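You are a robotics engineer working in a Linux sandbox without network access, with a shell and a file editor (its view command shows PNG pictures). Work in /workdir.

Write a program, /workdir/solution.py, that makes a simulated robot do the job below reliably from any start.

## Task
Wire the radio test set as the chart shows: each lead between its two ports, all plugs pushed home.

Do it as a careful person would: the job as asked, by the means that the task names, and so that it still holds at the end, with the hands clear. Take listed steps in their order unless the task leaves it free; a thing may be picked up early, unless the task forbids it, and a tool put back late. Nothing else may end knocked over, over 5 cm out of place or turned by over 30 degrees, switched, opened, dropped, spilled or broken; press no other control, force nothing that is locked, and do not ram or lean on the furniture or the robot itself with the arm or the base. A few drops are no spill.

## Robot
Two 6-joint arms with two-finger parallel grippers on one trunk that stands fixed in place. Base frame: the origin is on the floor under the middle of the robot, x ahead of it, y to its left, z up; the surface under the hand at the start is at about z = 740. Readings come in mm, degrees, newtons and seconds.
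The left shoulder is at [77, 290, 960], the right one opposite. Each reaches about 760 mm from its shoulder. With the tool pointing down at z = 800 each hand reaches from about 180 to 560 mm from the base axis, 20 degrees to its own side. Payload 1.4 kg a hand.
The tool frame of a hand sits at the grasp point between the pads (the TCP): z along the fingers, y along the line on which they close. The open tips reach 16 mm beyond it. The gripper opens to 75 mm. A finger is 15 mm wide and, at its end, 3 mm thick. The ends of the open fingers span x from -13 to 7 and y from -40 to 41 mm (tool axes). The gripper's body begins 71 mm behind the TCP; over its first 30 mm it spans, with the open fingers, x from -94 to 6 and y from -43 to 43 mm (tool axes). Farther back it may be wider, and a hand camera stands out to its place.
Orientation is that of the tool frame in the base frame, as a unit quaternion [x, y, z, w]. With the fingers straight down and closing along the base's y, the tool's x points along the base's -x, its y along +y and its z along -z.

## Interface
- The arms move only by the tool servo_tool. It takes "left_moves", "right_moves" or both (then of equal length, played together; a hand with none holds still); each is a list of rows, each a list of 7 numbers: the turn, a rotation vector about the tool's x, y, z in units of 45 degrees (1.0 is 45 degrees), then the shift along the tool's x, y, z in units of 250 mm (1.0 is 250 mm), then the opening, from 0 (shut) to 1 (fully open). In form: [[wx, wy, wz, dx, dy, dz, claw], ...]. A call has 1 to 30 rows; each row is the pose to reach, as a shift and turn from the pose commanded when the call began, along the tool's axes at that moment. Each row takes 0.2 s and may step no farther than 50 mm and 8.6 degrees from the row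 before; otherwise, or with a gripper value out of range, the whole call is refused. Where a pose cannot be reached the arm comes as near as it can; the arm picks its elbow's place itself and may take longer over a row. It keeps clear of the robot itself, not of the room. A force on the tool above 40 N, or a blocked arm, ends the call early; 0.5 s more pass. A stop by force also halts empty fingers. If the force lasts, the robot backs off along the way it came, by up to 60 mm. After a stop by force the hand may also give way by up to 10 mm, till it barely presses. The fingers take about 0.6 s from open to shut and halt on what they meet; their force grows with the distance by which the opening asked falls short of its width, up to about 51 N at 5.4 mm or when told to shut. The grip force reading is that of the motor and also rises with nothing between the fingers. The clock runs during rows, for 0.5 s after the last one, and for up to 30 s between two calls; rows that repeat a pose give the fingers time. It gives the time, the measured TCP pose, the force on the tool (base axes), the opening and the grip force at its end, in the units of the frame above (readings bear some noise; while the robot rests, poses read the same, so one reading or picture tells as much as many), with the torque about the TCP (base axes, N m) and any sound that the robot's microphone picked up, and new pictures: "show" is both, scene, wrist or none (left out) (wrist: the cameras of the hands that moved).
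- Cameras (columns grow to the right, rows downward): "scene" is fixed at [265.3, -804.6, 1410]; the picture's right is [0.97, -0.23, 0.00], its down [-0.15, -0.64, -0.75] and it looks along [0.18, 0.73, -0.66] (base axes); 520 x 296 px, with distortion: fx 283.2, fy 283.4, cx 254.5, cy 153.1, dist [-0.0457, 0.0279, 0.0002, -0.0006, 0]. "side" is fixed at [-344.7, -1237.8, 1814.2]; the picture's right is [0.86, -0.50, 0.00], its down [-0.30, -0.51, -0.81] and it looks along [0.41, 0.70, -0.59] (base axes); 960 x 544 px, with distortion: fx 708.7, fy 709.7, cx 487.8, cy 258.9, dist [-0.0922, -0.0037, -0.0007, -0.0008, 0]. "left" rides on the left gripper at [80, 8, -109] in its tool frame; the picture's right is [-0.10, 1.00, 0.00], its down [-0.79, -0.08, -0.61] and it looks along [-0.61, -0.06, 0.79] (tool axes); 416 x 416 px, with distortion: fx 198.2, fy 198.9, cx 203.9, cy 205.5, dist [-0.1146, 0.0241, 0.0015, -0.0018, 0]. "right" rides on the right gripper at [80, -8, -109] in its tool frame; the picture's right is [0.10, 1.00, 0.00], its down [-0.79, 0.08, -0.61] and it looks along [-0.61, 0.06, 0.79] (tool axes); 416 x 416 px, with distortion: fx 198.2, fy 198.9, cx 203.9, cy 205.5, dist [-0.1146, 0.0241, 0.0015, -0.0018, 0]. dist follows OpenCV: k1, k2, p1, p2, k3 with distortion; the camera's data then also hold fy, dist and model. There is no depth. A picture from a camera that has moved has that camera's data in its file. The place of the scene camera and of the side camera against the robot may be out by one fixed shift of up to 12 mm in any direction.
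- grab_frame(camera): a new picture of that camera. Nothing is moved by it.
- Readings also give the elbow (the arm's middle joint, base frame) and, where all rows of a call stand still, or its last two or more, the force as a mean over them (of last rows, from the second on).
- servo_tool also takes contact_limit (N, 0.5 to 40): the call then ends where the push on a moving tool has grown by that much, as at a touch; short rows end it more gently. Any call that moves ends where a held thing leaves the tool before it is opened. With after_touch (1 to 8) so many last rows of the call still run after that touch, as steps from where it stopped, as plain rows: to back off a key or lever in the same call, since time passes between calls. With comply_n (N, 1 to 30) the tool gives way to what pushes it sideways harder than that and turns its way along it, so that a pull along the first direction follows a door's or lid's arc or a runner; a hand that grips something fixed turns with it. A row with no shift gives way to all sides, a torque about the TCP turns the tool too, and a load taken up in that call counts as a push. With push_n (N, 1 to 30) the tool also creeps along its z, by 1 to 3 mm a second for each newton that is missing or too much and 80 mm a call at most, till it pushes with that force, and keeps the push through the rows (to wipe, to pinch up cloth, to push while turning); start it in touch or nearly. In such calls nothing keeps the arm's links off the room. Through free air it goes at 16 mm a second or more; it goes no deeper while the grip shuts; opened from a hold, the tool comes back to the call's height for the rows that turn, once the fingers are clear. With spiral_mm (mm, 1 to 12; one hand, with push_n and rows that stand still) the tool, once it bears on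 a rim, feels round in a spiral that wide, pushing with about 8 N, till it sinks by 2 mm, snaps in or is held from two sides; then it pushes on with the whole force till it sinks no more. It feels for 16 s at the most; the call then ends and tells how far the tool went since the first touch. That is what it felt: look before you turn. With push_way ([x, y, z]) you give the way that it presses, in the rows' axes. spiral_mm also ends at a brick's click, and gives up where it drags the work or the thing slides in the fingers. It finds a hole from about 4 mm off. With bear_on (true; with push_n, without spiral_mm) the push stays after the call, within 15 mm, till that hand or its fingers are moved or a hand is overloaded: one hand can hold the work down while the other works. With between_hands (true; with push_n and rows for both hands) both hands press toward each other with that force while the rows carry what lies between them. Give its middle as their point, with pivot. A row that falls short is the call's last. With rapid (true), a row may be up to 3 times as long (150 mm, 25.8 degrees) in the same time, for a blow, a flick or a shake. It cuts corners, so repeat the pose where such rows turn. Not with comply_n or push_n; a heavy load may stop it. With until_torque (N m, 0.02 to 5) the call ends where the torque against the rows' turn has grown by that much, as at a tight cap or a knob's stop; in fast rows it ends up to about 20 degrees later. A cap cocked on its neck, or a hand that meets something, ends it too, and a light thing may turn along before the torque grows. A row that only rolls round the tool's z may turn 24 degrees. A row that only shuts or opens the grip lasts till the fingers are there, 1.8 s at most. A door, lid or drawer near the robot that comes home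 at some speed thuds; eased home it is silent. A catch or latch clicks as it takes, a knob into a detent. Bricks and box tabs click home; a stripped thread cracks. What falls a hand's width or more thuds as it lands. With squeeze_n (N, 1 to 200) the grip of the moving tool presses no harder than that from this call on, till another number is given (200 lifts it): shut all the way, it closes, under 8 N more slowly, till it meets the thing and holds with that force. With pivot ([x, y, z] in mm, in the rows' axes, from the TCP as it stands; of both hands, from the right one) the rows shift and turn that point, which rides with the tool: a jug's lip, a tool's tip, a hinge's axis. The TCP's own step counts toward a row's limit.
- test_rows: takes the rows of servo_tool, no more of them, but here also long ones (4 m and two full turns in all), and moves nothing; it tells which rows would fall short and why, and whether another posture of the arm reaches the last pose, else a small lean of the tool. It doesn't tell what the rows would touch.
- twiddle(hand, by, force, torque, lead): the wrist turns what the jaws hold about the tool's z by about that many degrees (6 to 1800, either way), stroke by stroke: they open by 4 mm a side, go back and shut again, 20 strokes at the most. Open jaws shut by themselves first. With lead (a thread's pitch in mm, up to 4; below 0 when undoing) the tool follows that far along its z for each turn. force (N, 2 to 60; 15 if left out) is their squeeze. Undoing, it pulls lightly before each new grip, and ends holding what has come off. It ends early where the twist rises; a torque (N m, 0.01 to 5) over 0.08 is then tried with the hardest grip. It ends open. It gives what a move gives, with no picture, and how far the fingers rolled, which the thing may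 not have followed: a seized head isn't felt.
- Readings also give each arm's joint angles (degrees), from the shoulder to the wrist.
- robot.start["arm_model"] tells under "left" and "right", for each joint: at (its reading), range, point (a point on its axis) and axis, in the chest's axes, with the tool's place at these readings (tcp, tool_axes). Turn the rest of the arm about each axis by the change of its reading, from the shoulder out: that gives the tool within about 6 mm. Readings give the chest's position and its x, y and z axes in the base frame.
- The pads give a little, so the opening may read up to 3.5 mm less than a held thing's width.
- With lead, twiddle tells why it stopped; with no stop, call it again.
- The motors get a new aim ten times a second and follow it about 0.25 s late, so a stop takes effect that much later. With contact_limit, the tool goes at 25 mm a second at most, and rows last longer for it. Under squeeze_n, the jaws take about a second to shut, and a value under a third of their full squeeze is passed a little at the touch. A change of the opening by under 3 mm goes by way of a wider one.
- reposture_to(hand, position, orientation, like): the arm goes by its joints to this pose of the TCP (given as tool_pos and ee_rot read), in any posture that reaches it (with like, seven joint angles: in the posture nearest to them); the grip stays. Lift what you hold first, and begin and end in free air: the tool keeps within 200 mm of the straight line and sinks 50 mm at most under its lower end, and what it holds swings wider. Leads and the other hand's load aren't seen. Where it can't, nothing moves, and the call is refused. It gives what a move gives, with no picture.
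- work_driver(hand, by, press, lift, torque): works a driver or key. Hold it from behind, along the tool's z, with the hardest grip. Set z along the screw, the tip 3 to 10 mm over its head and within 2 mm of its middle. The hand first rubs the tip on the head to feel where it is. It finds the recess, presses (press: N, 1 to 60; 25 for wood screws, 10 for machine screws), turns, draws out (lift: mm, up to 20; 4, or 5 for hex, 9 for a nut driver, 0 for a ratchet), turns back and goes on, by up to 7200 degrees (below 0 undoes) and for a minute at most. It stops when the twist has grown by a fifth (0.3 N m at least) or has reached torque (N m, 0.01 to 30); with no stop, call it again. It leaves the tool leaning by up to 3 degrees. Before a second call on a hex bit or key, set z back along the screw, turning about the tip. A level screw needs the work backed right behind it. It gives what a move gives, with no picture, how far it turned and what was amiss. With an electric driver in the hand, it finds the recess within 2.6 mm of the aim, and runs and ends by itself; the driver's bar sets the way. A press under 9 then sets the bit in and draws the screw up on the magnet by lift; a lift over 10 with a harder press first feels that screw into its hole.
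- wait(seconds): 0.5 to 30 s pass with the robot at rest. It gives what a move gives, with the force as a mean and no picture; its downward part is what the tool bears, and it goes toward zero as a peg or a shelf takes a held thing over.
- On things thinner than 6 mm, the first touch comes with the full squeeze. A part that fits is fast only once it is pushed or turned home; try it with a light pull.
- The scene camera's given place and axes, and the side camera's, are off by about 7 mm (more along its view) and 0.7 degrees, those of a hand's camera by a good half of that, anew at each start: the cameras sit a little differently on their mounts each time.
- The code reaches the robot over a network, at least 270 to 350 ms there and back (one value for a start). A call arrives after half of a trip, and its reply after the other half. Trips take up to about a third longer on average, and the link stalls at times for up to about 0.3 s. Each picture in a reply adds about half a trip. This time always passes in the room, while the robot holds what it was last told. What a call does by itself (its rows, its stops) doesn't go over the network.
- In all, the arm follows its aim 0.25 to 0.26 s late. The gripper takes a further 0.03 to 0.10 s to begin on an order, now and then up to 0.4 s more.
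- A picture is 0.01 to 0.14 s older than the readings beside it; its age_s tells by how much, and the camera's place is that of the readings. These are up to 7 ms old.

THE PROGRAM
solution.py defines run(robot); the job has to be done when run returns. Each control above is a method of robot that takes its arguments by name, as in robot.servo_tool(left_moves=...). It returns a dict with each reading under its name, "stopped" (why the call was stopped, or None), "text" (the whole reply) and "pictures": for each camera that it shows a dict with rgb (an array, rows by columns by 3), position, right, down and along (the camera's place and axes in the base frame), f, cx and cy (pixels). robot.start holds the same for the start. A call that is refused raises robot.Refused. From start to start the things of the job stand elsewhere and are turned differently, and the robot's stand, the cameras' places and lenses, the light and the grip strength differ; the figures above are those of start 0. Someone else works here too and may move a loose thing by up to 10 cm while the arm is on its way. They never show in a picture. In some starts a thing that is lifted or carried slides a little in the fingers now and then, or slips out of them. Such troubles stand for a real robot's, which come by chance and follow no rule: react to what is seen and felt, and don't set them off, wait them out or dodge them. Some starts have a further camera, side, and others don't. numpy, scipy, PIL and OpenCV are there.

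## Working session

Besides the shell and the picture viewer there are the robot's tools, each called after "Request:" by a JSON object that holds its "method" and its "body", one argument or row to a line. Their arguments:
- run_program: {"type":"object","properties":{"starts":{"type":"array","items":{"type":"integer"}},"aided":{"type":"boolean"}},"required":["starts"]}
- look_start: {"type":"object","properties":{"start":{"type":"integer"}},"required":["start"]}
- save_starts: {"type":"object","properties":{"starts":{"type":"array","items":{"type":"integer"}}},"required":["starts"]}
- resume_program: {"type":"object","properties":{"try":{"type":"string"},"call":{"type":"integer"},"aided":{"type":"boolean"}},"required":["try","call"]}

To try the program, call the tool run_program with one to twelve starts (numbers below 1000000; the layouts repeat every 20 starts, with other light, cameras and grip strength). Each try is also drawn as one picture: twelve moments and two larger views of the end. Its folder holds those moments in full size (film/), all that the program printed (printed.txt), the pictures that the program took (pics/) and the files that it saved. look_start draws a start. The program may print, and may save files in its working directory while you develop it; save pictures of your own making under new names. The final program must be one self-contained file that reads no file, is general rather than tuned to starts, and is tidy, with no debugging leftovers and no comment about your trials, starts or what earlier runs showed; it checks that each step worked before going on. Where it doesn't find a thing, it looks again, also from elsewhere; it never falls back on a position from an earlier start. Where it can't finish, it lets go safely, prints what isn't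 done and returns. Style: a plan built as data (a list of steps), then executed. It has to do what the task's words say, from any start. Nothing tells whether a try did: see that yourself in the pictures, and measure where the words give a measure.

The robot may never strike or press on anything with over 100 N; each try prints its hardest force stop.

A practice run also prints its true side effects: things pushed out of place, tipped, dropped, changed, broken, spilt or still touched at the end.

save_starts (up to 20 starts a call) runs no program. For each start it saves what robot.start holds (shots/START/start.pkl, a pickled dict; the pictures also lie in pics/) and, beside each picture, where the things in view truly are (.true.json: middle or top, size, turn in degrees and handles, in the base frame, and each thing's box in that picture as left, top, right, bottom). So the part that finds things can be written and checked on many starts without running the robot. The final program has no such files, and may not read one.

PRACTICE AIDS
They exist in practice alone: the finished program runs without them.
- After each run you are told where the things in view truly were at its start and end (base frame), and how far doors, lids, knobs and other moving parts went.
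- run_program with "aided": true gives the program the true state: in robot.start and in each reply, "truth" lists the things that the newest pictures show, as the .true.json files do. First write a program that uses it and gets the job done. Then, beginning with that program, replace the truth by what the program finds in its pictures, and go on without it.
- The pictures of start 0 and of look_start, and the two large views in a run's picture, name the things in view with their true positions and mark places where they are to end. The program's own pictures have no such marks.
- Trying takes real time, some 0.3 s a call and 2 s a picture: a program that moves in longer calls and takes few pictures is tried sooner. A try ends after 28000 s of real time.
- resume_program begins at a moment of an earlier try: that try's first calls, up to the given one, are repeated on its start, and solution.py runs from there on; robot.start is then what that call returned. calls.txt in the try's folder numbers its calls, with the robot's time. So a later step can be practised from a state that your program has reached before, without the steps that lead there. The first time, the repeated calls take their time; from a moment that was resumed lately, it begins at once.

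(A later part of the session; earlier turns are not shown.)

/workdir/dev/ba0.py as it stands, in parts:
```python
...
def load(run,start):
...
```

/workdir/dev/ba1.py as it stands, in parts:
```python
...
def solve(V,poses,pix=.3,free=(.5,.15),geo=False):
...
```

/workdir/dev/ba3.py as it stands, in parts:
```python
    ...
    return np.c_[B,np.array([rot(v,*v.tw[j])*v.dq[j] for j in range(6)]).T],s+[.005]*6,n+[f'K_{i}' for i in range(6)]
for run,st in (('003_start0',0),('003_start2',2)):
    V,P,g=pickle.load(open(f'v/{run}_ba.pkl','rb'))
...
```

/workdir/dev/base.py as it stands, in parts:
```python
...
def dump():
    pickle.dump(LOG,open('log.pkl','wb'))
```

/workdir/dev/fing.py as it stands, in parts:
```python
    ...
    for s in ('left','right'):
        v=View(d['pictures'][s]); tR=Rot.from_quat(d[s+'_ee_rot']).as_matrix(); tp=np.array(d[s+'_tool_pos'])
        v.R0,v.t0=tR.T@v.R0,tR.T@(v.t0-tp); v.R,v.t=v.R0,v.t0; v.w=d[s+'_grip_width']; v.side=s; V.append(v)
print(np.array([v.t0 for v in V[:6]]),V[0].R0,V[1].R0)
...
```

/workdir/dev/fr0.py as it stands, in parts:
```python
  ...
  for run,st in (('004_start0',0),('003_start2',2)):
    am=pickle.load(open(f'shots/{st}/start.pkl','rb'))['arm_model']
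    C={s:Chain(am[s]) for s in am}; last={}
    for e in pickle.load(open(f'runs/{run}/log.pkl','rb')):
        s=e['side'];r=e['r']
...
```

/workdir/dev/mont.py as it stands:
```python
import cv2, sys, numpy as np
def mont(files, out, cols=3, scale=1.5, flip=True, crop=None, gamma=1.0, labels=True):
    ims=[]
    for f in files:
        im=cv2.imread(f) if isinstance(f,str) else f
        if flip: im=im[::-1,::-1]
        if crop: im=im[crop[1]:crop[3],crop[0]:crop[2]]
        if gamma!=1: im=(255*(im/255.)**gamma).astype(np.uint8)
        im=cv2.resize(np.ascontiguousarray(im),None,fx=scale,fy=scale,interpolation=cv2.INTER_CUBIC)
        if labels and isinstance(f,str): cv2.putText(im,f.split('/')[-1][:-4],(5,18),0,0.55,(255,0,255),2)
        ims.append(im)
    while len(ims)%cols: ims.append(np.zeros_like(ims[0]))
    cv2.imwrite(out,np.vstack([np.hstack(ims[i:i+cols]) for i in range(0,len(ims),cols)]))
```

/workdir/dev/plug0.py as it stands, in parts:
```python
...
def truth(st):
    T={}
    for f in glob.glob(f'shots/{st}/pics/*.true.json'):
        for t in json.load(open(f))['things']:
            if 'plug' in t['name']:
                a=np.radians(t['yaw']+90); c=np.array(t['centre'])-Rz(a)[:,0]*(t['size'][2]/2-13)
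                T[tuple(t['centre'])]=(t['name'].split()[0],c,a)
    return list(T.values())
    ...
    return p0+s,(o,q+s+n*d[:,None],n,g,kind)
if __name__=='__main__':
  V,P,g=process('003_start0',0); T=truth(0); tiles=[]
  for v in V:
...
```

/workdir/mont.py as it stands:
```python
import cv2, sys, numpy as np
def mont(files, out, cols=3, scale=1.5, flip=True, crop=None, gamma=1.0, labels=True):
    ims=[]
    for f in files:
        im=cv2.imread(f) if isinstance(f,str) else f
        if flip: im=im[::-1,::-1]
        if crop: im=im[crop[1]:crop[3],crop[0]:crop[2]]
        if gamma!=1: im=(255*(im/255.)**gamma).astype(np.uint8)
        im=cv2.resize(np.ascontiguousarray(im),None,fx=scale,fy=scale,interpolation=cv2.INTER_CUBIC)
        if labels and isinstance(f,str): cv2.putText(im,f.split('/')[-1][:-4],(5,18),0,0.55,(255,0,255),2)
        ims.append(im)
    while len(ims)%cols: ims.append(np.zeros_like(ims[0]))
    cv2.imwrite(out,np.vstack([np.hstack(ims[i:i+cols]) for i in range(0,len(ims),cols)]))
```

```bash
mkdir -p /workdir/src; cd /workdir; cat > src/1_model.py <<'E'
"""Wire the radio test set: pick up each plug and push it home in its port.

The arms' readings are some millimetres and degrees out, so the hand cameras lead the work.
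The lettering and the ports on the three units tell where a hand really is, and a plug is
located, on the mat, in the fingers or in its port, by fitting its outline to a picture.
Lengths are in mm. A pose is a 4 x 4 matrix; a plug's x points to its tip and its z up.
"""
from dataclasses import dataclass, field

import cv2
import numpy as np
from scipy.spatial.transform import Rotation

# ------------------------------------------------------------------ the job

CHART = {
    "yellow": (("analyser", "LAN"), ("switch", "LAN")),
    "red": (("analyser", "TX"), ("switch", "A")),
    "blue": (("analyser", "RX"), ("switch", "B")),
    "orange": (("switch", "C"), ("chamber", "MAIN")),
    "white": (("switch", "D"), ("chamber", "AUX")),
    "black": (("switch", "DC"), ("chamber", "DC")),
}

# ------------------------------------------------------------------ what the things look like

MAT_Z = 740.0
PORT_HEIGHT, LABEL_HEIGHT, LETTER_HEIGHT = 31.0, 53.3, 11.4


@dataclass(frozen=True)
class Unit:
    width: float
    height: float
    ink: int            # 1: light lettering on a dark face, -1: the other way round
    pitch: float
    ports: tuple        # from left to right
    beside: float       # roughly how far to the left of the switch unit it stands

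    def offset(self, port):
        """How far to the left of the face's middle a port lies."""
        return ((len(self.ports) - 1) / 2 - self.ports.index(port)) * self.pitch


UNITS = {
    "switch": Unit(330, 68, -1, 52, ("LAN", "A", "B", "C", "D", "DC"), 0),
    "analyser": Unit(210, 135, 1, 55, ("LAN", "TX", "RX"), 320),
    "chamber": Unit(210, 130, -1, 55, ("MAIN", "AUX", "DC"), -320),
}


def arc(x, y, rx, ry, start, end):
    angle = np.radians(np.linspace(start, end, 9))
    return list(zip(x + rx * np.cos(angle), y + ry * np.sin(angle)))


GLYPHS = {  # advance and strokes, in letter heights
    "A": (1.05, [[(.14, 0), (.52, 1), (.9, 0)], [(.27, .33), (.77, .33)]]),
    "B": (1.05, [[(.2, 0), (.2, 1)], [(.2, .92), *arc(.6, .72, .22, .2, 90, -90), (.2, .52),
                                      *arc(.62, .3, .26, .22, 90, -90), (.2, .08)]]),
    "C": (1.05, [arc(.55, .5, .39, .43, 35, 325)]),
    "D": (1.05, [[(.2, 0), (.2, 1)], [(.2, .92), *arc(.5, .5, .38, .42, 90, -90), (.2, .08)]]),
    "I": (0.40, [[(.2, 0), (.2, 1)]]),
    "L": (0.89, [[(.2, 1), (.2, .08), (.85, .08)]]),
    "M": (1.21, [[(.19, 0), (.2, 1), (.605, .05), (1.01, 1), (1.02, 0)]]),
    "N": (1.05, [[(.19, 0), (.2, 1), (.85, 0), (.86, 1)]]),
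    "R": (1.05, [[(.2, 0), (.2, 1)], [(.2, .92), *arc(.6, .69, .26, .23, 90, -90), (.2, .46)],
                 [(.58, .46), (.89, 0)]]),
    "T": (0.89, [[(.02, .92), (.87, .92)], [(.445, .92), (.445, 0)]]),
    "U": (1.05, [[(.19, 1), *arc(.52, .38, .33, .31, 180, 360), (.85, 1)]]),
    "X": (0.97, [[(.13, 0), (.82, 1)], [(.15, 1), (.84, 0)]]),
}


def ring(x, radius, corners=12):
    angle = np.arange(corners) * 2 * np.pi / corners
    return np.c_[np.full(corners, x), radius * np.cos(angle), radius * np.sin(angle)]


def oblong(x, width, height, bevel=1.0):
    return np.array([[x, a * (width / 2 - c), b * (height / 2 - bevel + c)]
                     for a in (-1, 1) for b in (-1, 1) for c in (0, bevel)])


@dataclass(frozen=True)
class Shape:
    """A plug as convex solids about the middle of its body."""
    body: np.ndarray
    boot: np.ndarray
    shoulder: float     # x of the part that comes up against the port
    tip: float
    turns: float        # the body looks the same after a roll by this many degrees

    @property
    def rear(self):
        return self.body[:, 0].min()


HEX = Shape(np.vstack([ring(12.5, 8, 6), ring(-9.9, 8, 6), ring(-12.5, 5.6, 6)]),
            np.vstack([ring(-12.5, 4.6), ring(-21.8, 2.8)]), 14.2, 25.2, 60)
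LAN = Shape(np.vstack([oblong(14, 16, 14, 1.5), oblong(-13, 16, 14, 1.5), oblong(-14, 14, 12)]),
            np.vstack([ring(-14, 4.4), ring(-22.3, 3.1)]), 14.0, 27.0, 180)
POWER = Shape(np.vstack([oblong(13, 15, 14, 1.5), oblong(-12, 15, 14, 1.5), oblong(-13, 13, 12)]),
              np.vstack([ring(-13, 4.4), ring(-21.5, 3.0)]), 13.0, 25.0, 90)
SHAPES = dict(red=HEX, blue=HEX, orange=HEX, white=HEX, yellow=LAN, black=POWER)
PLUG_Z = MAT_Z + 7

COLOURS = {  # colour when the mat has its own, and the range of brightness it comes in
    "red": ((190, 52, 47), .55, 1.3),
    "blue": ((54, 98, 176), .55, 1.3),
    "orange": ((204, 123, 46), .6, 1.25),
    "yellow": ((220, 197, 46), .6, 1.25),
    "white": ((220, 225, 222), .72, 1.25),
    "black": ((50, 52, 52), .2, 1.6),
    "mat": ((112, 162, 138), .45, 1.3),
    "brass": ((170, 135, 55), .5, 1.2),
    "beige": ((200, 180, 160), .75, 1.2),
}

# One finger, with y counted outwards from its pad, and the gripper's body (tool axes).
FINGER = np.array([(6, 0, 16), (6, 3, 16), (-6.5, 0, 16), (-6.5, 3, 16), (-48, 0, -30), (-88, 0, -50),
                   (-88, 12, -58), (6, 0, -62), (6, 28, -55), (-15, 28, -62)], float)
FINGERTIP_EDGE = np.array([(-28.5, 0, -14), (-6, 0, 16), (6, 0, 16), (6, 2.7, 16), (6, 5.2, 2)])
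PALM = np.array([(x, y, z) for x in (-94, 10) for y in (-52, 52) for z in (-62, -160)], float)

# ------------------------------------------------------------------ poses


def pose(position=(0, 0, 0), yaw=0.0, pitch=0.0, roll=0.0):
    """Angles in degrees: yaw to the left, pitch with the nose up."""
    result = np.eye(4)
    result[:3, :3] = Rotation.from_euler("ZYX", [yaw, -pitch, roll], degrees=True).as_matrix()
    result[:3, 3] = position
    return result


def hand_pose(position=(0, 0, 0), yaw=0.0, lean=0.0):
    """The tool with its fingers leaning forward from straight down."""
    return pose(position, yaw, lean) @ np.diag([-1.0, 1, -1, 1])


def nudge(twist):
    """The pose made of a shift and a rotation vector."""
    result = np.eye(4)
    result[:3, :3] = cv2.Rodrigues(np.array(twist[3:], float))[0]
    result[:3, 3] = twist[:3]
    return result


def twist_of(frame):
    return np.r_[frame[:3, 3], Rotation.from_matrix(frame[:3, :3]).as_rotvec()]


def inverse(frame):
    result = np.eye(4)
    result[:3, :3] = frame[:3, :3].T
    result[:3, 3] = -frame[:3, 3] @ frame[:3, :3]
    return result


def carry(frame, points):
    return np.asarray(points, float) @ frame[:3, :3].T + frame[:3, 3]


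def shifted(frame, shift):
    return pose(shift) @ frame


def heading(frame):
    return np.degrees(np.arctan2(frame[1, 0], frame[0, 0]))


def gap(a, b):
    return np.linalg.norm(a[:3, 3] - b[:3, 3])


def slopes(function, at, step):
    """The value of a vector function and its derivatives."""
    value = function(at)
    return value, np.stack([(function(at + d) - value) / d.sum() for d in np.eye(len(at)) * step], -1)


TWIST_STEP = np.r_[[1e-2] * 3, [1e-4] * 3]

E
cat > src/2_vision.py <<'E'
# ------------------------------------------------------------------ pictures


def camera_pose(picture):
    result = pose(picture["position"])
    axes = np.array([picture["right"], picture["down"], picture["along"]], float).T
    result[:3, :3] = Rotation.from_matrix(axes).as_matrix()
    return result


def sample(image, pixels):
    return cv2.remap(image, pixels.astype(np.float32), None, cv2.INTER_LINEAR, borderMode=cv2.BORDER_REPLICATE)


class View:
    """A picture of a hand camera, with its colours set right by the mat."""

    def __init__(self, picture):
        self.pose = camera_pose(picture)
        self.focal = np.array([picture["f"], picture["fy"]])
        self.centre = np.array([picture["cx"], picture["cy"]])
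        self.dist = np.array(picture["dist"], float)
        rgb = picture["rgb"].astype(np.float32)
        self.gray = cv2.cvtColor(rgb, cv2.COLOR_RGB2GRAY)
        red, green, blue = rgb.transpose(2, 0, 1)
        mat = rgb[(green > 1.15 * red) & (green > blue) & (green < 1.6 * blue) & (green > 70)]
        gain = COLOURS["mat"][0] / np.median(mat, axis=0) if len(mat) > 3000 else np.ones(3)
        self.rgb = rgb * gain.astype(np.float32)
        self.hand = np.zeros(self.gray.shape, np.float32)
        self.misfit = None

    def project(self, points, camera=None):
        local = carry(inverse(self.pose if camera is None else camera), points)
        flat = local[..., :2] / np.maximum(local[..., 2:], 1e-3)
        flat *= np.minimum(1, 2.2 / (np.linalg.norm(flat, axis=-1, keepdims=True) + 1e-9))
        x, y = flat[..., 0], flat[..., 1]
        k1, k2, p1, p2, k3 = self.dist
        r = x * x + y * y
        bend = 1 + r * (k1 + r * (k2 + r * k3))
        return self.centre + self.focal * np.stack([x * bend + 2 * p1 * x * y + p2 * (r + 2 * x * x),
                                                    y * bend + p1 * (r + 2 * y * y) + 2 * p2 * x * y], -1)

    def on_level(self, pixels, z):
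        """The points at height z that these pixels show (far away where they show none)."""
        flat = cv2.undistortPoints(((pixels - self.centre) / self.focal).reshape(-1, 1, 2), np.eye(3), self.dist)
        rays = np.c_[flat[:, 0], np.ones(len(flat))] @ self.pose[:3, :3].T
        return self.pose[:3, 3] + rays * ((z - self.pose[2, 3]) / np.minimum(rays[:, 2], -1e-4))[:, None]

    def inside(self, pixels, margin):
        return ((pixels > margin) & (pixels < np.array(self.gray.shape[::-1]) - 1 - margin)).all(-1)

    def shows(self, points, margin=4):
        """Which points lie in the picture and not behind the hand."""
        pixels = self.project(points)
        return self.inside(pixels, margin) & (sample(self.hand, pixels[None])[0] < .1)

    def mark_hand(self, tool, opening):
        for solid in (PALM, *[(FINGER + [0, opening / 2, 0]) * [1, side, 1] for side in (1, -1)]):
            hull = cv2.convexHull(self.project(carry(tool, solid)).round().astype(np.int32))
            cv2.fillConvexPoly(self.hand, hull, 1.0)
        self.hand = cv2.dilate(self.hand, np.ones((3, 3)))

    def likeness(self, colour):
        """For each pixel, from 0 to 1, how surely it has this colour."""
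        if self.misfit is None:
            self.misfit = {}
            for name, (rgb, dim, bright) in COLOURS.items():
                rgb = np.array(rgb, np.float32)
                shade = np.clip(self.rgb @ rgb / (rgb @ rgb), dim, bright)
                self.misfit[name] = np.linalg.norm(self.rgb - shade[..., None] * rgb, axis=-1) + 3
        own = self.misfit[colour]
        other = np.min([misfit for name, misfit in self.misfit.items() if name != colour], axis=0)
        return other ** 2 / (other ** 2 + own ** 2) * np.clip(2 - own / 40, 0, 1)


def peak_offset(before, at, after):
    """Where the top of the parabola through three samples lies."""
    return np.clip(.5 * (before - after) / np.minimum(before - 2 * at + after, -1e-6), -1, 1)


def find_edges(image, likeness, pixels, normals, reach):
    """Along each outward normal: how far it is to the edge of the thing, and how clear that is."""
    along = np.arange(-reach - 2, reach + 2.01, .5)
    lines = pixels[:, None] + normals[:, None] * along[:, None]
    colours, like = sample(image, lines), sample(likeness, lines)
    step = np.linalg.norm(colours[:, 5:-1] - colours[:, 1:-5], axis=2)
    drop = np.clip(like[:, :-6] - like[:, 6:], 0, 1)
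    along = along[3:-3]
    row = np.arange(len(pixels))
    best = (step * drop * np.exp(-.5 * (along / (reach + .5)) ** 2))[:, 1:-1].argmax(1) + 1
    offset = along[best] + .5 * peak_offset(step[row, best - 1], step[row, best], step[row, best + 1])
    return offset, np.minimum(step[row, best] / 50, 1) * drop[row, best]


def fit_edges(pixels_at, spread, normals, offsets, clearness, start):
    """The twist, a priori zero within spread, that lays the model's points on the edges found."""
    pixels, slope = slopes(pixels_at, start, TWIST_STEP)
    slope = np.einsum("ni,nij->nj", normals, slope)
    change = np.zeros(6)
    for tolerance in (2.0, 1.0, .5, .5):
        weight = clearness / (1 + ((offsets - slope @ change) / tolerance) ** 2) ** 2 / .6 ** 2
        knowledge = (slope.T * weight) @ slope + np.diag(spread ** -2.0)
        change = np.linalg.solve(knowledge, (slope.T * weight) @ offsets - start / spread ** 2)
    return start + change


def grid(reach):
    return np.stack(np.meshgrid(*[np.arange(-reach, reach + 1.0)] * 2), -1).reshape(-1, 2)


def best_shift(likeness, pixels, normals, reach):
    """The shift of an outline that best parts a colour from the rest, and how well it does."""
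    shifts = grid(reach)
    inner, outer = (sample(likeness, pixels + depth * normals + shifts[:, None]) for depth in (-1.3, 1.5))
    scores = (inner - outer).mean(1)
    return shifts[scores.argmax()], scores.max()


# ------------------------------------------------------------------ the fingers in the picture


def find_tool(views, nominal, opening):
    """The tool's pose in the camera's frame, from pictures with the fingers at one opening."""
    view = views[0]
    image = np.mean([each.rgb for each in views], axis=0)
    darkness = np.clip(1.5 - image.mean(2) / 100, 0, 1)
    stops = np.concatenate([k + (np.arange(n) + .5) / n for k, n in enumerate((14, 7, 3, 14))])

    def contour(stops):
        points = np.stack([np.interp(stops, range(5), axis) for axis in FINGERTIP_EDGE.T], -1)
        return np.vstack([(points + [0, opening / 2, 0]) * [1, side, 1] for side in (1, -1)])

    def pixels_at(twist, points=contour(stops)):
        return view.project(carry(nudge(twist) @ nominal, points), np.eye(4))

    def outline_at(twist):
        pixels = pixels_at(twist)
        normals = (pixels_at(twist, contour(stops + .01)) - pixels)[:, ::-1] * [1, -1]
        for finger in np.split(np.arange(len(pixels)), 2):
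            normals[finger] *= np.sign(((pixels[finger] - pixels[finger].mean(0)) * normals[finger]).sum())
        return pixels, normals / np.linalg.norm(normals, axis=1, keepdims=True)

    trials = [(best_shift(darkness, *outline_at([0, 0, depth, 0, 0, 0]), 16), depth) for depth in range(-20, 21, 2)]
    (shift, _), depth = max(trials, key=lambda trial: trial[0][1])
    twist = np.r_[shift * (nominal[2, 3] + 12 + depth) / view.focal, depth, 0, 0, 0]
    for _ in range(4):
        pixels, normals = outline_at(twist)
        twist = fit_edges(pixels_at, np.r_[5, 5, 10, .003, .003, .007], normals,
                          *find_edges(image, darkness, pixels, normals, 2), twist)
    return nudge(twist) @ nominal


# ------------------------------------------------------------------ the units' faces

FACE_TOP = 72   # the strip of a face that is drawn reaches this high


def letter_height(port):
    return LETTER_HEIGHT * (.92 if port == "MAIN" else 1)


def label_width(port):
    return letter_height(port) * sum(GLYPHS[letter][0] for letter in port)


def draw_face(unit):
    """Lettering and ports as lighter or darker than the face, at 2 pixels a millimetre."""
    letters, holes = np.zeros((2, FACE_TOP * 4, unit.width * 4), np.uint8)

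    def dots(points):
        return np.round(((np.array(points) * [1, -1] + [unit.width / 2, FACE_TOP]) * 4 - .5) * 16).astype(np.int32)

    for port in unit.ports:
        middle, size = -unit.offset(port), letter_height(port)
        left = middle - label_width(port) / 2
        label = np.zeros_like(letters)
        for letter in port:
            advance, strokes = GLYPHS[letter]
            strokes = [dots(np.array(stroke) * size + [left, LABEL_HEIGHT - size / 2]) for stroke in strokes]
            cv2.polylines(label, strokes, False, 255, round(.72 * size) - 1, cv2.LINE_AA, 4)
            left += size * advance
        rows = slice(*(round((FACE_TOP - LABEL_HEIGHT + side * size / 2) * 4) for side in (-1, 1)))
        letters[rows] |= label[rows]
        hole = [(-6.5, -4.7), (6.5, -4.7), (6.5, 4.7), (-6.5, 4.7)] if port == "LAN" else ring(0, 3.6, 16)[:, 1:]
        cv2.fillPoly(holes, [dots(np.array(hole) + [middle, PORT_HEIGHT])], 255, cv2.LINE_AA, 4)
    letters, holes = letters / np.float32(255), holes / np.float32(255)
    if unit.ink > 0:
        rims = cv2.dilate(holes, cv2.getStructuringElement(cv2.MORPH_ELLIPSE, (5, 5)))
        holes = .45 * cv2.erode(holes, np.ones((3, 3))) - .3 * rims
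    return cv2.resize(unit.ink * letters - holes, None, fx=.5, fy=.5, interpolation=cv2.INTER_AREA)


FACES = {name: draw_face(unit) for name, unit in UNITS.items()}


def face_pose(place):
    """The frame at the foot of a face's middle, x into the unit, from its x, y and yaw."""
    return pose((place[0], place[1], MAT_Z), place[2])


def on_face(left, up):
    return np.stack([0 * left, left, up], -1)


def search_face(view, name, xs, y, tilts):
    """Look widely for a unit: the match, its place, and two marks as (name, point, pixel)."""
    unit = UNITS[name]
    ink = np.log(cv2.GaussianBlur(view.gray, (0, 0), .6) + 25) * unit.ink
    ink = np.minimum(cv2.morphologyEx(ink, cv2.MORPH_TOPHAT, np.ones((11, 11), np.uint8)), .6)
    ink = cv2.GaussianBlur(ink * (1 - view.hand), (0, 0), 1)
    drawn = cv2.GaussianBlur(np.maximum(FACES[name] * unit.ink, 0), (0, 0), 4)
    drawn = cv2.resize(drawn, None, fx=.25, fy=.25, interpolation=cv2.INTER_AREA)[4:26, 6:-6]
    rows, columns = drawn.shape
    left, up = np.meshgrid(np.arange(columns + 199, -columns - 200, -2.0), np.arange(61, -62, -2.0))
    best = (0, None, [])
    for x in xs:
        for yaw in range(-15, 16, 6):
            for tilt in tilts:
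                points = carry(pose((x, y, MAT_Z + 42), yaw, 0, tilt), on_face(left, up))
                pixels = view.project(points)
                matches = cv2.matchTemplate(sample(ink, pixels), drawn, cv2.TM_CCOEFF_NORMED)
                _, match, _, (j, i) = cv2.minMaxLoc(matches)
                if match > best[0]:
                    marks = [(name, np.array([0, columns - 1 - 2 * k, LABEL_HEIGHT - .3]), pixels[i + 5, j + k])
                             for k in (columns // 4, 3 * columns // 4)]
                    best = (match, [*points[i:i + rows, j:j + columns].mean((0, 1))[:2], yaw], marks)
    return best


def find_marks(view, name, face, reach):
    """The labels and open ports of a unit near where they are expected, as (name, point, pixel)."""
    unit = UNITS[name]
    marks = []
    for port in unit.ports:
        for up, wide, high in ((LABEL_HEIGHT, label_width(port) / 2 + 3, 9),
                               (PORT_HEIGHT, 10 if port == "LAN" else 7.5, 7.5)):
            point = np.array([0, unit.offset(port), up])
            corners = point + np.array([[0, a * (wide - 3), b * (high - 3)] for a in (-1, 0, 1) for b in (-1, 1)])
            pixels = view.project(carry(face, point + np.array([[0, 0, 0], [0, 1, 0], [0, 0, 1]])))
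            scale = np.linalg.norm(pixels[1:] - pixels[0], axis=1)
            if scale.min() < .3 or not view.shows(carry(face, corners)).all():
                continue
            j0, j1 = (round((unit.width / 2 - point[1] + side * wide) * 2) for side in (-1, 1))
            i0, i1 = (round((FACE_TOP - up + side * high) * 2) for side in (-1, 1))
            drawn = cv2.GaussianBlur(FACES[name], (0, 0), 1.6 / scale[0], sigmaY=1.6 / scale[1])[i0:i1, j0:j1]
            r = 2 * reach
            left, height = np.meshgrid(unit.width / 2 - (np.arange(j0 - r, j1 + r) + .5) / 2,
                                       FACE_TOP - (np.arange(i0 - r, i1 + r) + .5) / 2)
            seen = sample(view.gray, view.project(carry(face, on_face(left, height))))
            matches = cv2.matchTemplate(seen, drawn, cv2.TM_CCOEFF_NORMED)
            _, match, _, (j, i) = cv2.minMaxLoc(matches)
            if match > .78 and 0 < min(i, j) and max(i, j) < 2 * r:
                off = [0, j + peak_offset(*matches[i, j - 1:j + 2]) - r, i + peak_offset(*matches[i - 1:i + 2, j]) - r]
                marks.append((name, point, view.project(carry(face, point - np.array(off) / 2))))
    return marks


# ------------------------------------------------------------------ plugs


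def outline(view, shape, plug):
    """Points on a plug that lie on its outline, with their pixels and outward normals."""
    stub = np.vstack([ring(shape.boot[:, 0].min(), 2.3), ring(shape.boot[:, 0].min() - 5, 3.5)])
    hulls = []
    for solid in (shape.body, shape.boot, stub):
        pixels = view.project(carry(plug, solid))
        order = cv2.convexHull(pixels.astype(np.float32), returnPoints=False).ravel()
        order = np.r_[order, order[0]]
        sides = np.diff(pixels[order], axis=0)
        lengths = np.linalg.norm(sides, axis=1) + 1e-9
        hulls.append((solid[order], pixels[order], lengths, sides[:, ::-1] * [1, -1] / lengths[:, None]))
    parts = []
    for k, (corners, pixels, lengths, normals) in enumerate(hulls[:2]):
        ends = np.r_[0, np.cumsum(lengths)]
        stops = np.arange(.5, ends[-1], 1.0)
        both = np.stack([np.interp(stops, ends, axis) for axis in np.c_[corners, pixels].T], -1)
        both = np.c_[both, normals[np.searchsorted(ends, stops) - 1]]
        for _, other, _, outward in hulls[:k] + hulls[k + 1:]:
            beyond = (((both[:, 3:5] + both[:, 5:])[:, None] - other[:-1]) * outward).sum(-1).max(1)
            both = both[beyond > .3]
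        parts.append(both)
    return np.split(np.vstack(parts), [3, 5], axis=1)


def fit_plug(view, colour, guess, spread, reach=3, held=False):
    """A plug's pose near a guess (spread: mm and degrees in its own axes) and how well it fits."""
    shape, likeness = SHAPES[colour], view.likeness(colour)
    spread = np.r_[spread[:3], np.radians(spread[3:])]

    def visible(twist):
        points, pixels, normals = outline(view, shape, guess @ nudge(twist))
        keep = view.inside(pixels, 3)
        if not held or colour == "black":
            keep &= sample(view.hand, (pixels + 2 * normals)[None])[0] < .1
        return points[keep], pixels[keep], normals[keep], keep.mean()

    twist = np.zeros(6)
    for turn in range(5):
        points, pixels, normals, share = visible(twist)
        if share < (.2 if held else .5):
            return guess, 0.0
        if turn == 0:
            shift, _ = best_shift(likeness, pixels, normals, reach)
            edges = normals @ shift, np.ones(len(points))
        else:
            edges = find_edges(view.rgb, likeness, pixels, normals, 2)
        twist = fit_edges(lambda t: view.project(carry(guess @ nudge(t), points)), spread, normals, *edges, twist)
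    return guess @ nudge(twist), best_shift(likeness, pixels, normals, 0)[1]


ON_MAT = (15, 15, 1.0, 8, 4, 15)    # how freely a plug lying on the mat is fitted


def find_plugs(view, colour, on_mat):
    """The plugs of a colour that lie on the mat, as (pose, fit)."""
    shape = SHAPES[colour]
    likeness = view.likeness(colour) * (1 - view.hand)
    thickness = cv2.distanceTransform((likeness > .4).astype(np.uint8), cv2.DIST_L2, 5)
    thickness = cv2.GaussianBlur(thickness, (0, 0), 1)
    pixels = np.argwhere((thickness == cv2.dilate(thickness, np.ones((7, 7)))) & (thickness > 1.8))[:, ::-1]
    if not len(pixels):
        return []
    places = view.on_level(pixels.astype(float), PLUG_Z)
    ranges = np.linalg.norm(places - view.pose[:3, 3], axis=1)
    radii = thickness[pixels[:, 1], pixels[:, 0]] * carry(inverse(view.pose), places)[:, 2] / view.focal[0]
    found = []
    for place in places[(ranges < 430) & (radii > 3.2) & (radii < 13) & on_mat(places)]:
        if any(np.linalg.norm(plug[:3, 3] - place) < 12 for plug, _ in found):
            continue
        trials = []
        for yaw in range(-180, 180, 15):
            _, edge, normals = outline(view, shape, pose(place, yaw))
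            shift, fit = best_shift(likeness, edge, normals, 5)
            middle = view.project(place) + shift
            cable = view.project(carry(pose(place, yaw), [(x, 0, 0) for x in (-25, -28, -31, 18, 21, 24)])) + shift
            trials.append((fit + .04 * sample(likeness, cable[None])[0] @ [1, 1, 1, -1, -1, -1], yaw, middle))
        fit, yaw, middle = max(trials, key=lambda trial: trial[0])
        if fit > .35:
            plug, fit = fit_plug(view, colour, pose(view.on_level(middle, PLUG_Z)[0], yaw), ON_MAT, 1)
            if fit > .35:
                found.append((plug, fit))
    return found


E
cat > src/3_arm.py <<'E'
# ------------------------------------------------------------------ where things and hands really are

JOINTS = [0, 1, 3, 4, 5, 6]
# An arm's errors, usual value and spread: joint zeros, sag under gravity and gear play (rad),
# the hand against its wrist and the arm's foot against the floor (mm and rad).
ERROR_USUAL = np.r_[np.zeros(6), np.radians([.3, .3, 2.5, .8]), np.radians([-.13, -.11, -.05]),
                    np.zeros(6), 0, 0, -3, np.radians([.2, -1.1])]
ERROR_SPREAD = np.r_[np.radians([1, 1, 1, 2.5, 2, 1.5]), np.radians([.7, .5, 1, 1]), np.radians([.05] * 3),
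                     6, 3, 8, np.radians([1, 1, 2]), 12, 4, 5, np.radians([.4, .5])]
WOBBLE = np.r_[.5, .5, .35, np.radians([.15] * 3)]    # what these leave unexplained in one picture


class Scene:
    """A running estimate of the two arms' errors and the three units' places."""

    def __init__(self):
        n = len(ERROR_USUAL)
        self.slot = {"left": slice(0, n), "right": slice(n, 2 * n)}
        self.slot.update({name: slice(2 * n + 3 * k, 2 * n + 3 * k + 3) for k, name in enumerate(UNITS)})
        self.state = np.r_[ERROR_USUAL, ERROR_USUAL, np.zeros(9)]
        self.knowledge = np.diag(np.r_[ERROR_SPREAD, ERROR_SPREAD, [30, 30, 5] * 3] ** -2.0)
        self.found = []

    def face(self, name):
        return face_pose(self.state[self.slot[name]])

    def port(self, port):
        name, label = port
        return self.face(name) @ pose((0, UNITS[name].offset(label), PORT_HEIGHT))

    def room(self, points):
        """How far points lie in front of the row of units."""
        room = np.full(len(points), 1000.0)
        for name in self.found:
            local = carry(inverse(self.face(name)), points)
            room = np.minimum(room, np.maximum(-local[:, 0], np.abs(local[:, 1]) - UNITS[name].width / 2))
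        return room

    def on_mat(self, points):
        return (self.room(points) > 3) & (points[:, 0] > 150) & (points[:, 0] < 720)

    def explain(self, arm, view, marks, noise):
        """The state, its certainty and the hand's wobble that go best with these marks."""
        n = len(self.state)
        start = np.r_[self.state, np.zeros(6)]
        prior = np.diag(np.r_[np.zeros(n), WOBBLE ** -2.0])
        prior[:n, :n] = self.knowledge
        names = np.array([name for name, _, _ in marks])
        points, seen = (np.array([mark[k] for mark in marks]) for k in (1, 2))
        own = self.slot[arm.side]
        state = start.copy()
        for tolerance in (30, 3, 1, .6):
            def camera_at(errors):
                return arm.camera(arm.joints, errors) @ nudge(state[n:])

            camera = camera_at(state[own])
            _, by_error = slopes(lambda e: twist_of(inverse(camera) @ camera_at(e)), state[own], ERROR_SPREAD / 1e3)
            slope, misses = np.zeros((len(marks), 2, n + 6)), np.zeros((len(marks), 2))
            for name in set(names):
                mine, slot = names == name, self.slot[name]
                pixels, by = slopes(lambda v: view.project(carry(face_pose(v[6:]), points[mine]), camera @ nudge(v)),
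                                    np.r_[np.zeros(6), state[slot]], np.r_[TWIST_STEP, .01, .01, .01])
                misses[mine] = seen[mine] - pixels
                slope[mine, :, own], slope[mine, :, slot], slope[mine, :, n:] = \
                    by[..., :6] @ by_error, by[..., 6:], by[..., :6]
            weight = np.repeat(1 / (1 + (misses ** 2).sum(1) / (4 * noise * tolerance) ** 2) ** 2, 2) / noise ** 2
            slope = slope.reshape(-1, n + 6)
            knowledge = prior + (slope.T * weight) @ slope
            state += np.linalg.solve(knowledge, (slope.T * weight) @ misses.ravel() + prior @ (start - state))
        view.pose = arm.camera(arm.joints, state[own]) @ nudge(state[n:])
        view.agreeing = int((np.linalg.norm(misses, axis=1) < 3 * noise).sum())
        knowledge = knowledge[:n, :n] - knowledge[:n, n:] @ np.linalg.solve(knowledge[n:, n:], knowledge[n:, :n])
        return state[:n], knowledge, state[n:]

    def search(self, arm, view, name):
        """Look for a unit all over the picture."""
        if name in self.found or "switch" in self.found:
            x, y = (self.face(name) if name in self.found else self.face("switch") @ pose((0, UNITS[name].beside, 0)))[:2, 3]
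            xs = x + np.arange(-42, 43, 14)
        else:
            xs, y = range(400, 660, 14), -20
        match, place, marks = search_face(view, name, xs, y, [0] if arm.placed else np.arange(-7.5, 8, 2.5))
        if match < .72:
            return
        if name not in self.found:
            self.state[self.slot[name]] = place
            self.found.append(name)
        self.state, self.knowledge, _ = self.explain(arm, view, marks, 2.5)
        arm.placed = True

    def learn(self, arm, view, reaches):
        """Set the view's pose right by the lettering in it, and keep what that teaches."""
        learnt = None
        view.agreeing = 0
        for reach in reaches:
            view.mark_hand(view.pose @ arm.tool_in_camera, arm.opening)
            marks = [mark for name in self.found for mark in find_marks(view, name, self.face(name), reach)]
            if len(marks) >= 2:
                learnt = self.explain(arm, view, marks, .25)
        if learnt and view.agreeing >= 2:
            self.state, self.knowledge, arm.wobble = learnt


# ------------------------------------------------------------------ the arms

FRICTION = np.radians([.33, .95, .85, .95, .7, .62])   # by how much each joint trails its command
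GEAR_PLAY = np.radians(.12)


class Arm:
    """One arm. Goals and the tool's pose are true ones; joints and commands are as it reads them."""

    def __init__(self, robot, side, scene):
        self.robot, self.side, self.scene = robot, side, scene
        start = robot.start
        model = start["arm_model"][side]
        chest = pose(start["chest position"])
        chest[:3, :3] = Rotation.from_matrix(np.array(start["chest axes"]).T).as_matrix()
        self.points = carry(chest, np.array(model["point"])[JOINTS])
        self.axes = np.array(model["axis"])[JOINTS] @ chest[:3, :3].T
        self.axes /= np.linalg.norm(self.axes, axis=1, keepdims=True)
        self.limits = np.radians(model["range"])[JOINTS]
        self.joints = self.home = np.radians(model["at"])[JOINTS]
        self.home_tool = self.read_pose(start)
        self.mount = inverse(self.home_tool) @ camera_pose(start["pictures"][side])
        self.tool_in_camera = inverse(self.mount)
        self.command = self.home
        self.slack = np.zeros(6)
        self.wobble = np.zeros(6)
        self.placed = False
        self.claw = 1.0
        self.read(start)

    def read_pose(self, reply):
        result = pose(reply[f"{self.side}_tool_pos"])
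        result[:3, :3] = Rotation.from_quat(reply[f"{self.side}_ee_rot"]).as_matrix()
        return result

    def read(self, reply):
        picture = reply.get("pictures", {}).get(self.side)
        tool = camera_pose(picture) @ inverse(self.mount) if picture else self.read_pose(reply)
        joints = self.invert(self.nominal, tool, np.radians(reply[f"{self.side}_joint angles"])[JOINTS])
        self.slack = np.clip(self.slack + (joints - self.joints) / GEAR_PLAY, -1, 1)
        self.joints = joints
        self.opening = reply[f"{self.side}_grip_width"]
        self.force = np.array(reply.get(f"{self.side}_mean force", reply[f"{self.side}_wrist_force"]))

    # -- kinematics

    def chain(self, joints):
        """The tool's pose as the arm reckons it, and each joint's axis and a point on it."""
        frame, axes, points = np.eye(4), [], []
        for axis, point, angle in zip(self.axes, self.points, joints - self.home):
            axes.append(frame[:3, :3] @ axis)
            points.append(carry(frame, point))
            turn = nudge(np.r_[0, 0, 0, axis * angle])
            turn[:3, 3] = point - turn[:3, :3] @ point
            frame = frame @ turn
        return frame @ self.home_tool, np.array(axes), np.array(points)

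    def nominal(self, joints):
        return self.chain(joints)[0]

    def camera(self, joints, errors):
        zeros, sag, play, hand, foot = np.split(errors, [6, 10, 13, 19])
        tool, axes, points = self.chain(joints)
        weight = carry(tool, (-45, 0, -150))
        loads = np.array([(weight + points[2] + points[3]) / 3, (weight + points[3]) / 2, weight, weight])
        arms = loads - points[1:5]
        true = joints + zeros
        true[1:5] += sag * (arms[:, 0] * axes[1:5, 1] - arms[:, 1] * axes[1:5, 0]) / 300
        true[[0, 4, 5]] += play * self.slack[[0, 4, 5]]
        stand = pose(self.points[0]) @ nudge(np.r_[foot, 0]) @ pose(-self.points[0])
        return stand @ self.nominal(true) @ nudge(hand) @ self.mount

    def true(self, joints):
        errors = self.scene.state[self.scene.slot[self.side]]
        return self.camera(joints, errors) @ nudge(self.wobble) @ self.tool_in_camera

    @property
    def tool(self):
        return self.true(self.joints)

    def invert(self, forward, goal, joints):
        for _ in range(30):
            tool = forward(joints)
            miss = np.r_[goal[:3, 3] - tool[:3, 3], twist_of(goal @ inverse(tool))[3:]]
            if np.abs(miss / TWIST_STEP).max() < 1:
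                break
            _, axes, points = self.chain(joints)
            slope = np.c_[np.cross(axes, tool[:3, 3] - points) / 300, axes].T
            step = np.linalg.solve(slope.T @ slope + 1e-4 * np.eye(6), slope.T @ (miss / [300, 300, 300, 1, 1, 1]))
            joints = joints + step * min(1, .5 / np.abs(step).max())
        return joints

    def margin(self, goal):
        """How many degrees the joints keep from their limits at a goal; below 0 it is out of reach."""
        joints = self.invert(self.true, goal, self.home)
        if gap(self.true(joints), goal) > 1:
            return -100.0
        limits = self.limits + np.radians([[0, 0], [0, 0], [18, 0], [0, 0], [0, 0], [0, 0]])
        return np.degrees(min((joints - limits[:, 0]).min(), (limits[:, 1] - joints).min()))

    # -- motion

    def send(self, poses, **options):
        """Command these poses, a row each. Tells whether the arm went through them all."""
        origin = inverse(self.nominal(self.command))
        rows = [twist_of(origin @ each) for each in poses]
        rows = [[*map(float, np.r_[row[3:] / np.radians(45), row[:3] / 250]), self.claw] for row in rows]
        self.reply = self.robot.servo_tool(**{f"{self.side}_moves": rows}, **options)
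        self.read(self.reply)
        whole = not self.reply["stopped"] and "out of reach" not in self.reply["text"]
        if whole and "push_n" not in options:
            self.command = self.invert(self.nominal, poses[-1], self.joints)
        else:
            self.command = self.joints
        return whole

    def line(self, start, end, pace, turn=7.0):
        """Poses along the straight way, slowing towards its end."""
        twist = twist_of(inverse(start) @ end)
        count = max(np.linalg.norm(twist[:3]) / pace, np.degrees(np.linalg.norm(twist[3:])) / turn, .01)
        count = int(np.ceil(count))
        return [start @ nudge(twist * (k + 1) / count) for k in range(count)]

    def aim(self, goal, before):
        """The command that brings the arm to a goal from these joint angles, against its friction."""
        joints = self.invert(self.true, goal, before)
        return joints, joints + FRICTION * np.clip((joints - before) / np.radians(.3), -1, 1)

    def move(self, *goals, pace=35.0, rest=2, **options):
        """Go straight from goal to goal."""
        poses, joints = [self.nominal(self.command)], self.joints
        for goal in goals:
            joints, command = self.aim(goal, joints)
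            poses += self.line(poses[-1], self.nominal(command), pace)
        poses = poses[1:] + poses[-1:] * rest
        while len(poses) > 30:
            if not self.send(poses[:25]):
                return False
            poses = poses[25:]
        return self.send(poses, **options)

    def settle(self, goal, point, tolerance, tries=6):
        """Creep on till a point of the tool is within a tolerance (base axes) of where the goal has it."""
        for _ in range(tries):
            miss = carry(goal, point) - carry(self.tool, point)
            tilt = np.degrees(np.linalg.norm(twist_of(inverse(goal) @ self.tool)[3:]))
            if (np.abs(miss) < tolerance).all() and tilt < 1.5:
                return True
            change = self.invert(self.true, goal, self.joints) - self.joints
            way = np.sign(change) * (np.abs(change) > np.radians(.06))
            lead = (self.command - self.joints) * way
            lead = np.where(lead > .6 * FRICTION, lead, .8 * FRICTION)
            command = np.where(way, self.joints + change + lead * way, self.command)
            poses = self.line(self.nominal(self.command), self.nominal(command), 10)
            if not self.send(poses + poses[-1:] * 2):
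                break
        return False

    def grip(self, opening, **options):
        self.claw = float(opening / 75)
        return self.send([self.nominal(self.command)] * 3, **options)

    def look(self, searching=()):
        """A picture with its true pose."""
        self.send([self.nominal(self.command)], show="wrist")
        view = View(self.reply["pictures"][self.side])
        self.wobble = np.zeros(6)
        view.pose = self.tool @ inverse(self.tool_in_camera)
        view.mark_hand(self.tool, self.opening)
        for name in searching:
            self.scene.search(self, view, name)
        if self.placed:
            self.scene.learn(self, view, (7, 4) if searching else (5,))
        view.tool = view.pose @ self.tool_in_camera
        return view


E
cat > dev/wrap.py <<'E'


# ---- development only: record every call
import pickle as _pickle, time as _time
_run = run
class _Recorder:
    def __init__(s, robot):
        s.robot, s.start, s.Refused, s.log = robot, robot.start, robot.Refused, []
    def __getattr__(s, name):
        def call(**kw):
            t=_time.time()
            try: r = getattr(s.robot, name)(**kw)
            except s.Refused as e:
                s.log.append((name, kw, ('refused', str(e)),0)); raise
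            s.log.append((name, kw, r,_time.time()-t)); return r
        return call
def run(robot):
    rec = _Recorder(robot); t=_time.time()
    try: _run(rec)
    finally:
        _pickle.dump((dict(robot.start), rec.log), open('log.pkl', 'wb'))
        print('calls',len(rec.log),'pics',sum(len(e[2].get('pictures',())) for e in rec.log if isinstance(e[2],dict)),'real',round(_time.time()-t),'in calls',round(sum(e[3] for e in rec.log)))
E
cat > dev/t1.py <<'E'
import sys,pickle,time; sys.path.insert(0,'dev')
exec(''.join(open(f'src/{n}.py').read() for n in ('1_model','2_vision','3_arm')))
from mont import mont
np.set_printoptions(precision=2,suppress=True,linewidth=200)
import plug0
class Fake:
    def __init__(s,st): s.start=pickle.load(open(f'shots/{st}/start.pkl','rb'))
    def servo_tool(s,**k): return s.next
def overlay(view,items,gamma=.8):
    im=cv2.resize((255*(np.clip(view.rgb[:,:,::-1],0,255)/255)**gamma).astype(np.uint8),None,fx=2,fy=2,interpolation=cv2.INTER_CUBIC)
    for c in cv2.findContours(cv2.resize(view.hand,None,fx=2,fy=2).astype(np.uint8),cv2.RETR_LIST,cv2.CHAIN_APPROX_NONE)[0]: cv2.polylines(im,[c],True,(255,255,0),1)
    for col,p in items:
        for q in outline(view,SHAPES[col],p)[1][::2]: cv2.circle(im,tuple(np.round(q*2+.5).astype(int).tolist()),1,(255,0,255),-1)
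    return im
if __name__=='__main__':
  for run,st in (('003_start0',0),('003_start2',2)):
    rb=Fake(st); sc=Scene(); A={s:Arm(rb,s,sc) for s in ('left','right')}; T=plug0.truth(st); tiles=[]; op={'left':[],'right':[]}
    L=[e for e in pickle.load(open(f'runs/{run}/log.pkl','rb')) if e['tag']=='cal']
    for s in A:
        vs=[View(e['r']['pictures'][s]) for e in L if e['side']==s and e['r'][s+'_grip_width']>74]
        A[s].tool_in_camera=find_tool(vs,A[s].tool_in_camera,75); print(s,len(vs),twist_of(A[s].tool_in_camera@A[s].mount)*[1,1,1,57,57,57])
    for k,e in enumerate(L):
        a=A[e['side']]; rb.next=e['r']; t=time.time()
        v=a.look(['switch'] if not a.placed else [n for n in UNITS if n not in sc.found]); t1=time.time()-t
        out=[];items=[]
        if a.placed:
          for col in CHART:
            for p,fit in find_plugs(v,col,sc.on_mat):
                items.append((col,p))
                tt=[x for x in T if x[0]==col and np.linalg.norm(x[1]-p[:3,3])<30]
                out.append(f"{col[:3]} {fit:.2f} "+(f"d{np.round(p[:3,3]-tt[0][1]).astype(int).tolist()} {heading(p)-np.degrees(tt[0][2]):.0f}" if tt else f"AT{np.round(p[:3,3]).astype(int).tolist()} {heading(p):.0f}").replace(', ',','))
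        print(k,a.side[0],getattr(v,'agreeing',0),f'{t1:.1f} {time.time()-t-t1:.1f}',' | '.join(out))
        tiles.append(overlay(v,items))
    print(sc.found,sc.state[-9:])
    mont([tiles[i] for i in (4,6,24,25,28,32)],f'v/a{st}.png',cols=3,scale=.75)
E
python dev/t1.py
```

```text
left 6 [ -1.75  -0.62 -12.25   0.01  -0.02  -0.48]
right 6 [  1.6    3.76 -12.82  -0.02  -0.     0.08]Traceback (most recent call last):
  File "/workdir/dev/t1.py", line 24, in <module>
    v=a.look(['switch'] if not a.placed else [n for n in UNITS if n not in sc.found]); t1=time.time()-t
  File "<string>", line 802, in look
  File "<string>", line 616, in search
  File "<string>", line 589, in explain
  File "<string>", line 179, in slopes
  File "<string>", line 589, in <lambda>
  File "<string>", line 145, in nudge
cv2.error: OpenCV(4.12.0) /io/opencv/modules/calib3d/src/calibration_base.cpp:131: error: (-2:Unspecified error) in function 'void cv::Rodrigues(cv::InputArray, cv::OutputArray, cv::OutputArray)'
> Input matrix must be 1x3 or 3x1 for a rotation vector, or 3x3 for a rotation matrix:
>     '((srcSz == Size(3, 1) || srcSz == Size(1, 3)) && srccn == 1) || (srcSz == Size(1, 1) && srccn == 3) || (srcSz == Size(3, 3) && srccn == 1)'
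> where
>     'srcSz' is [1 x 6]
```

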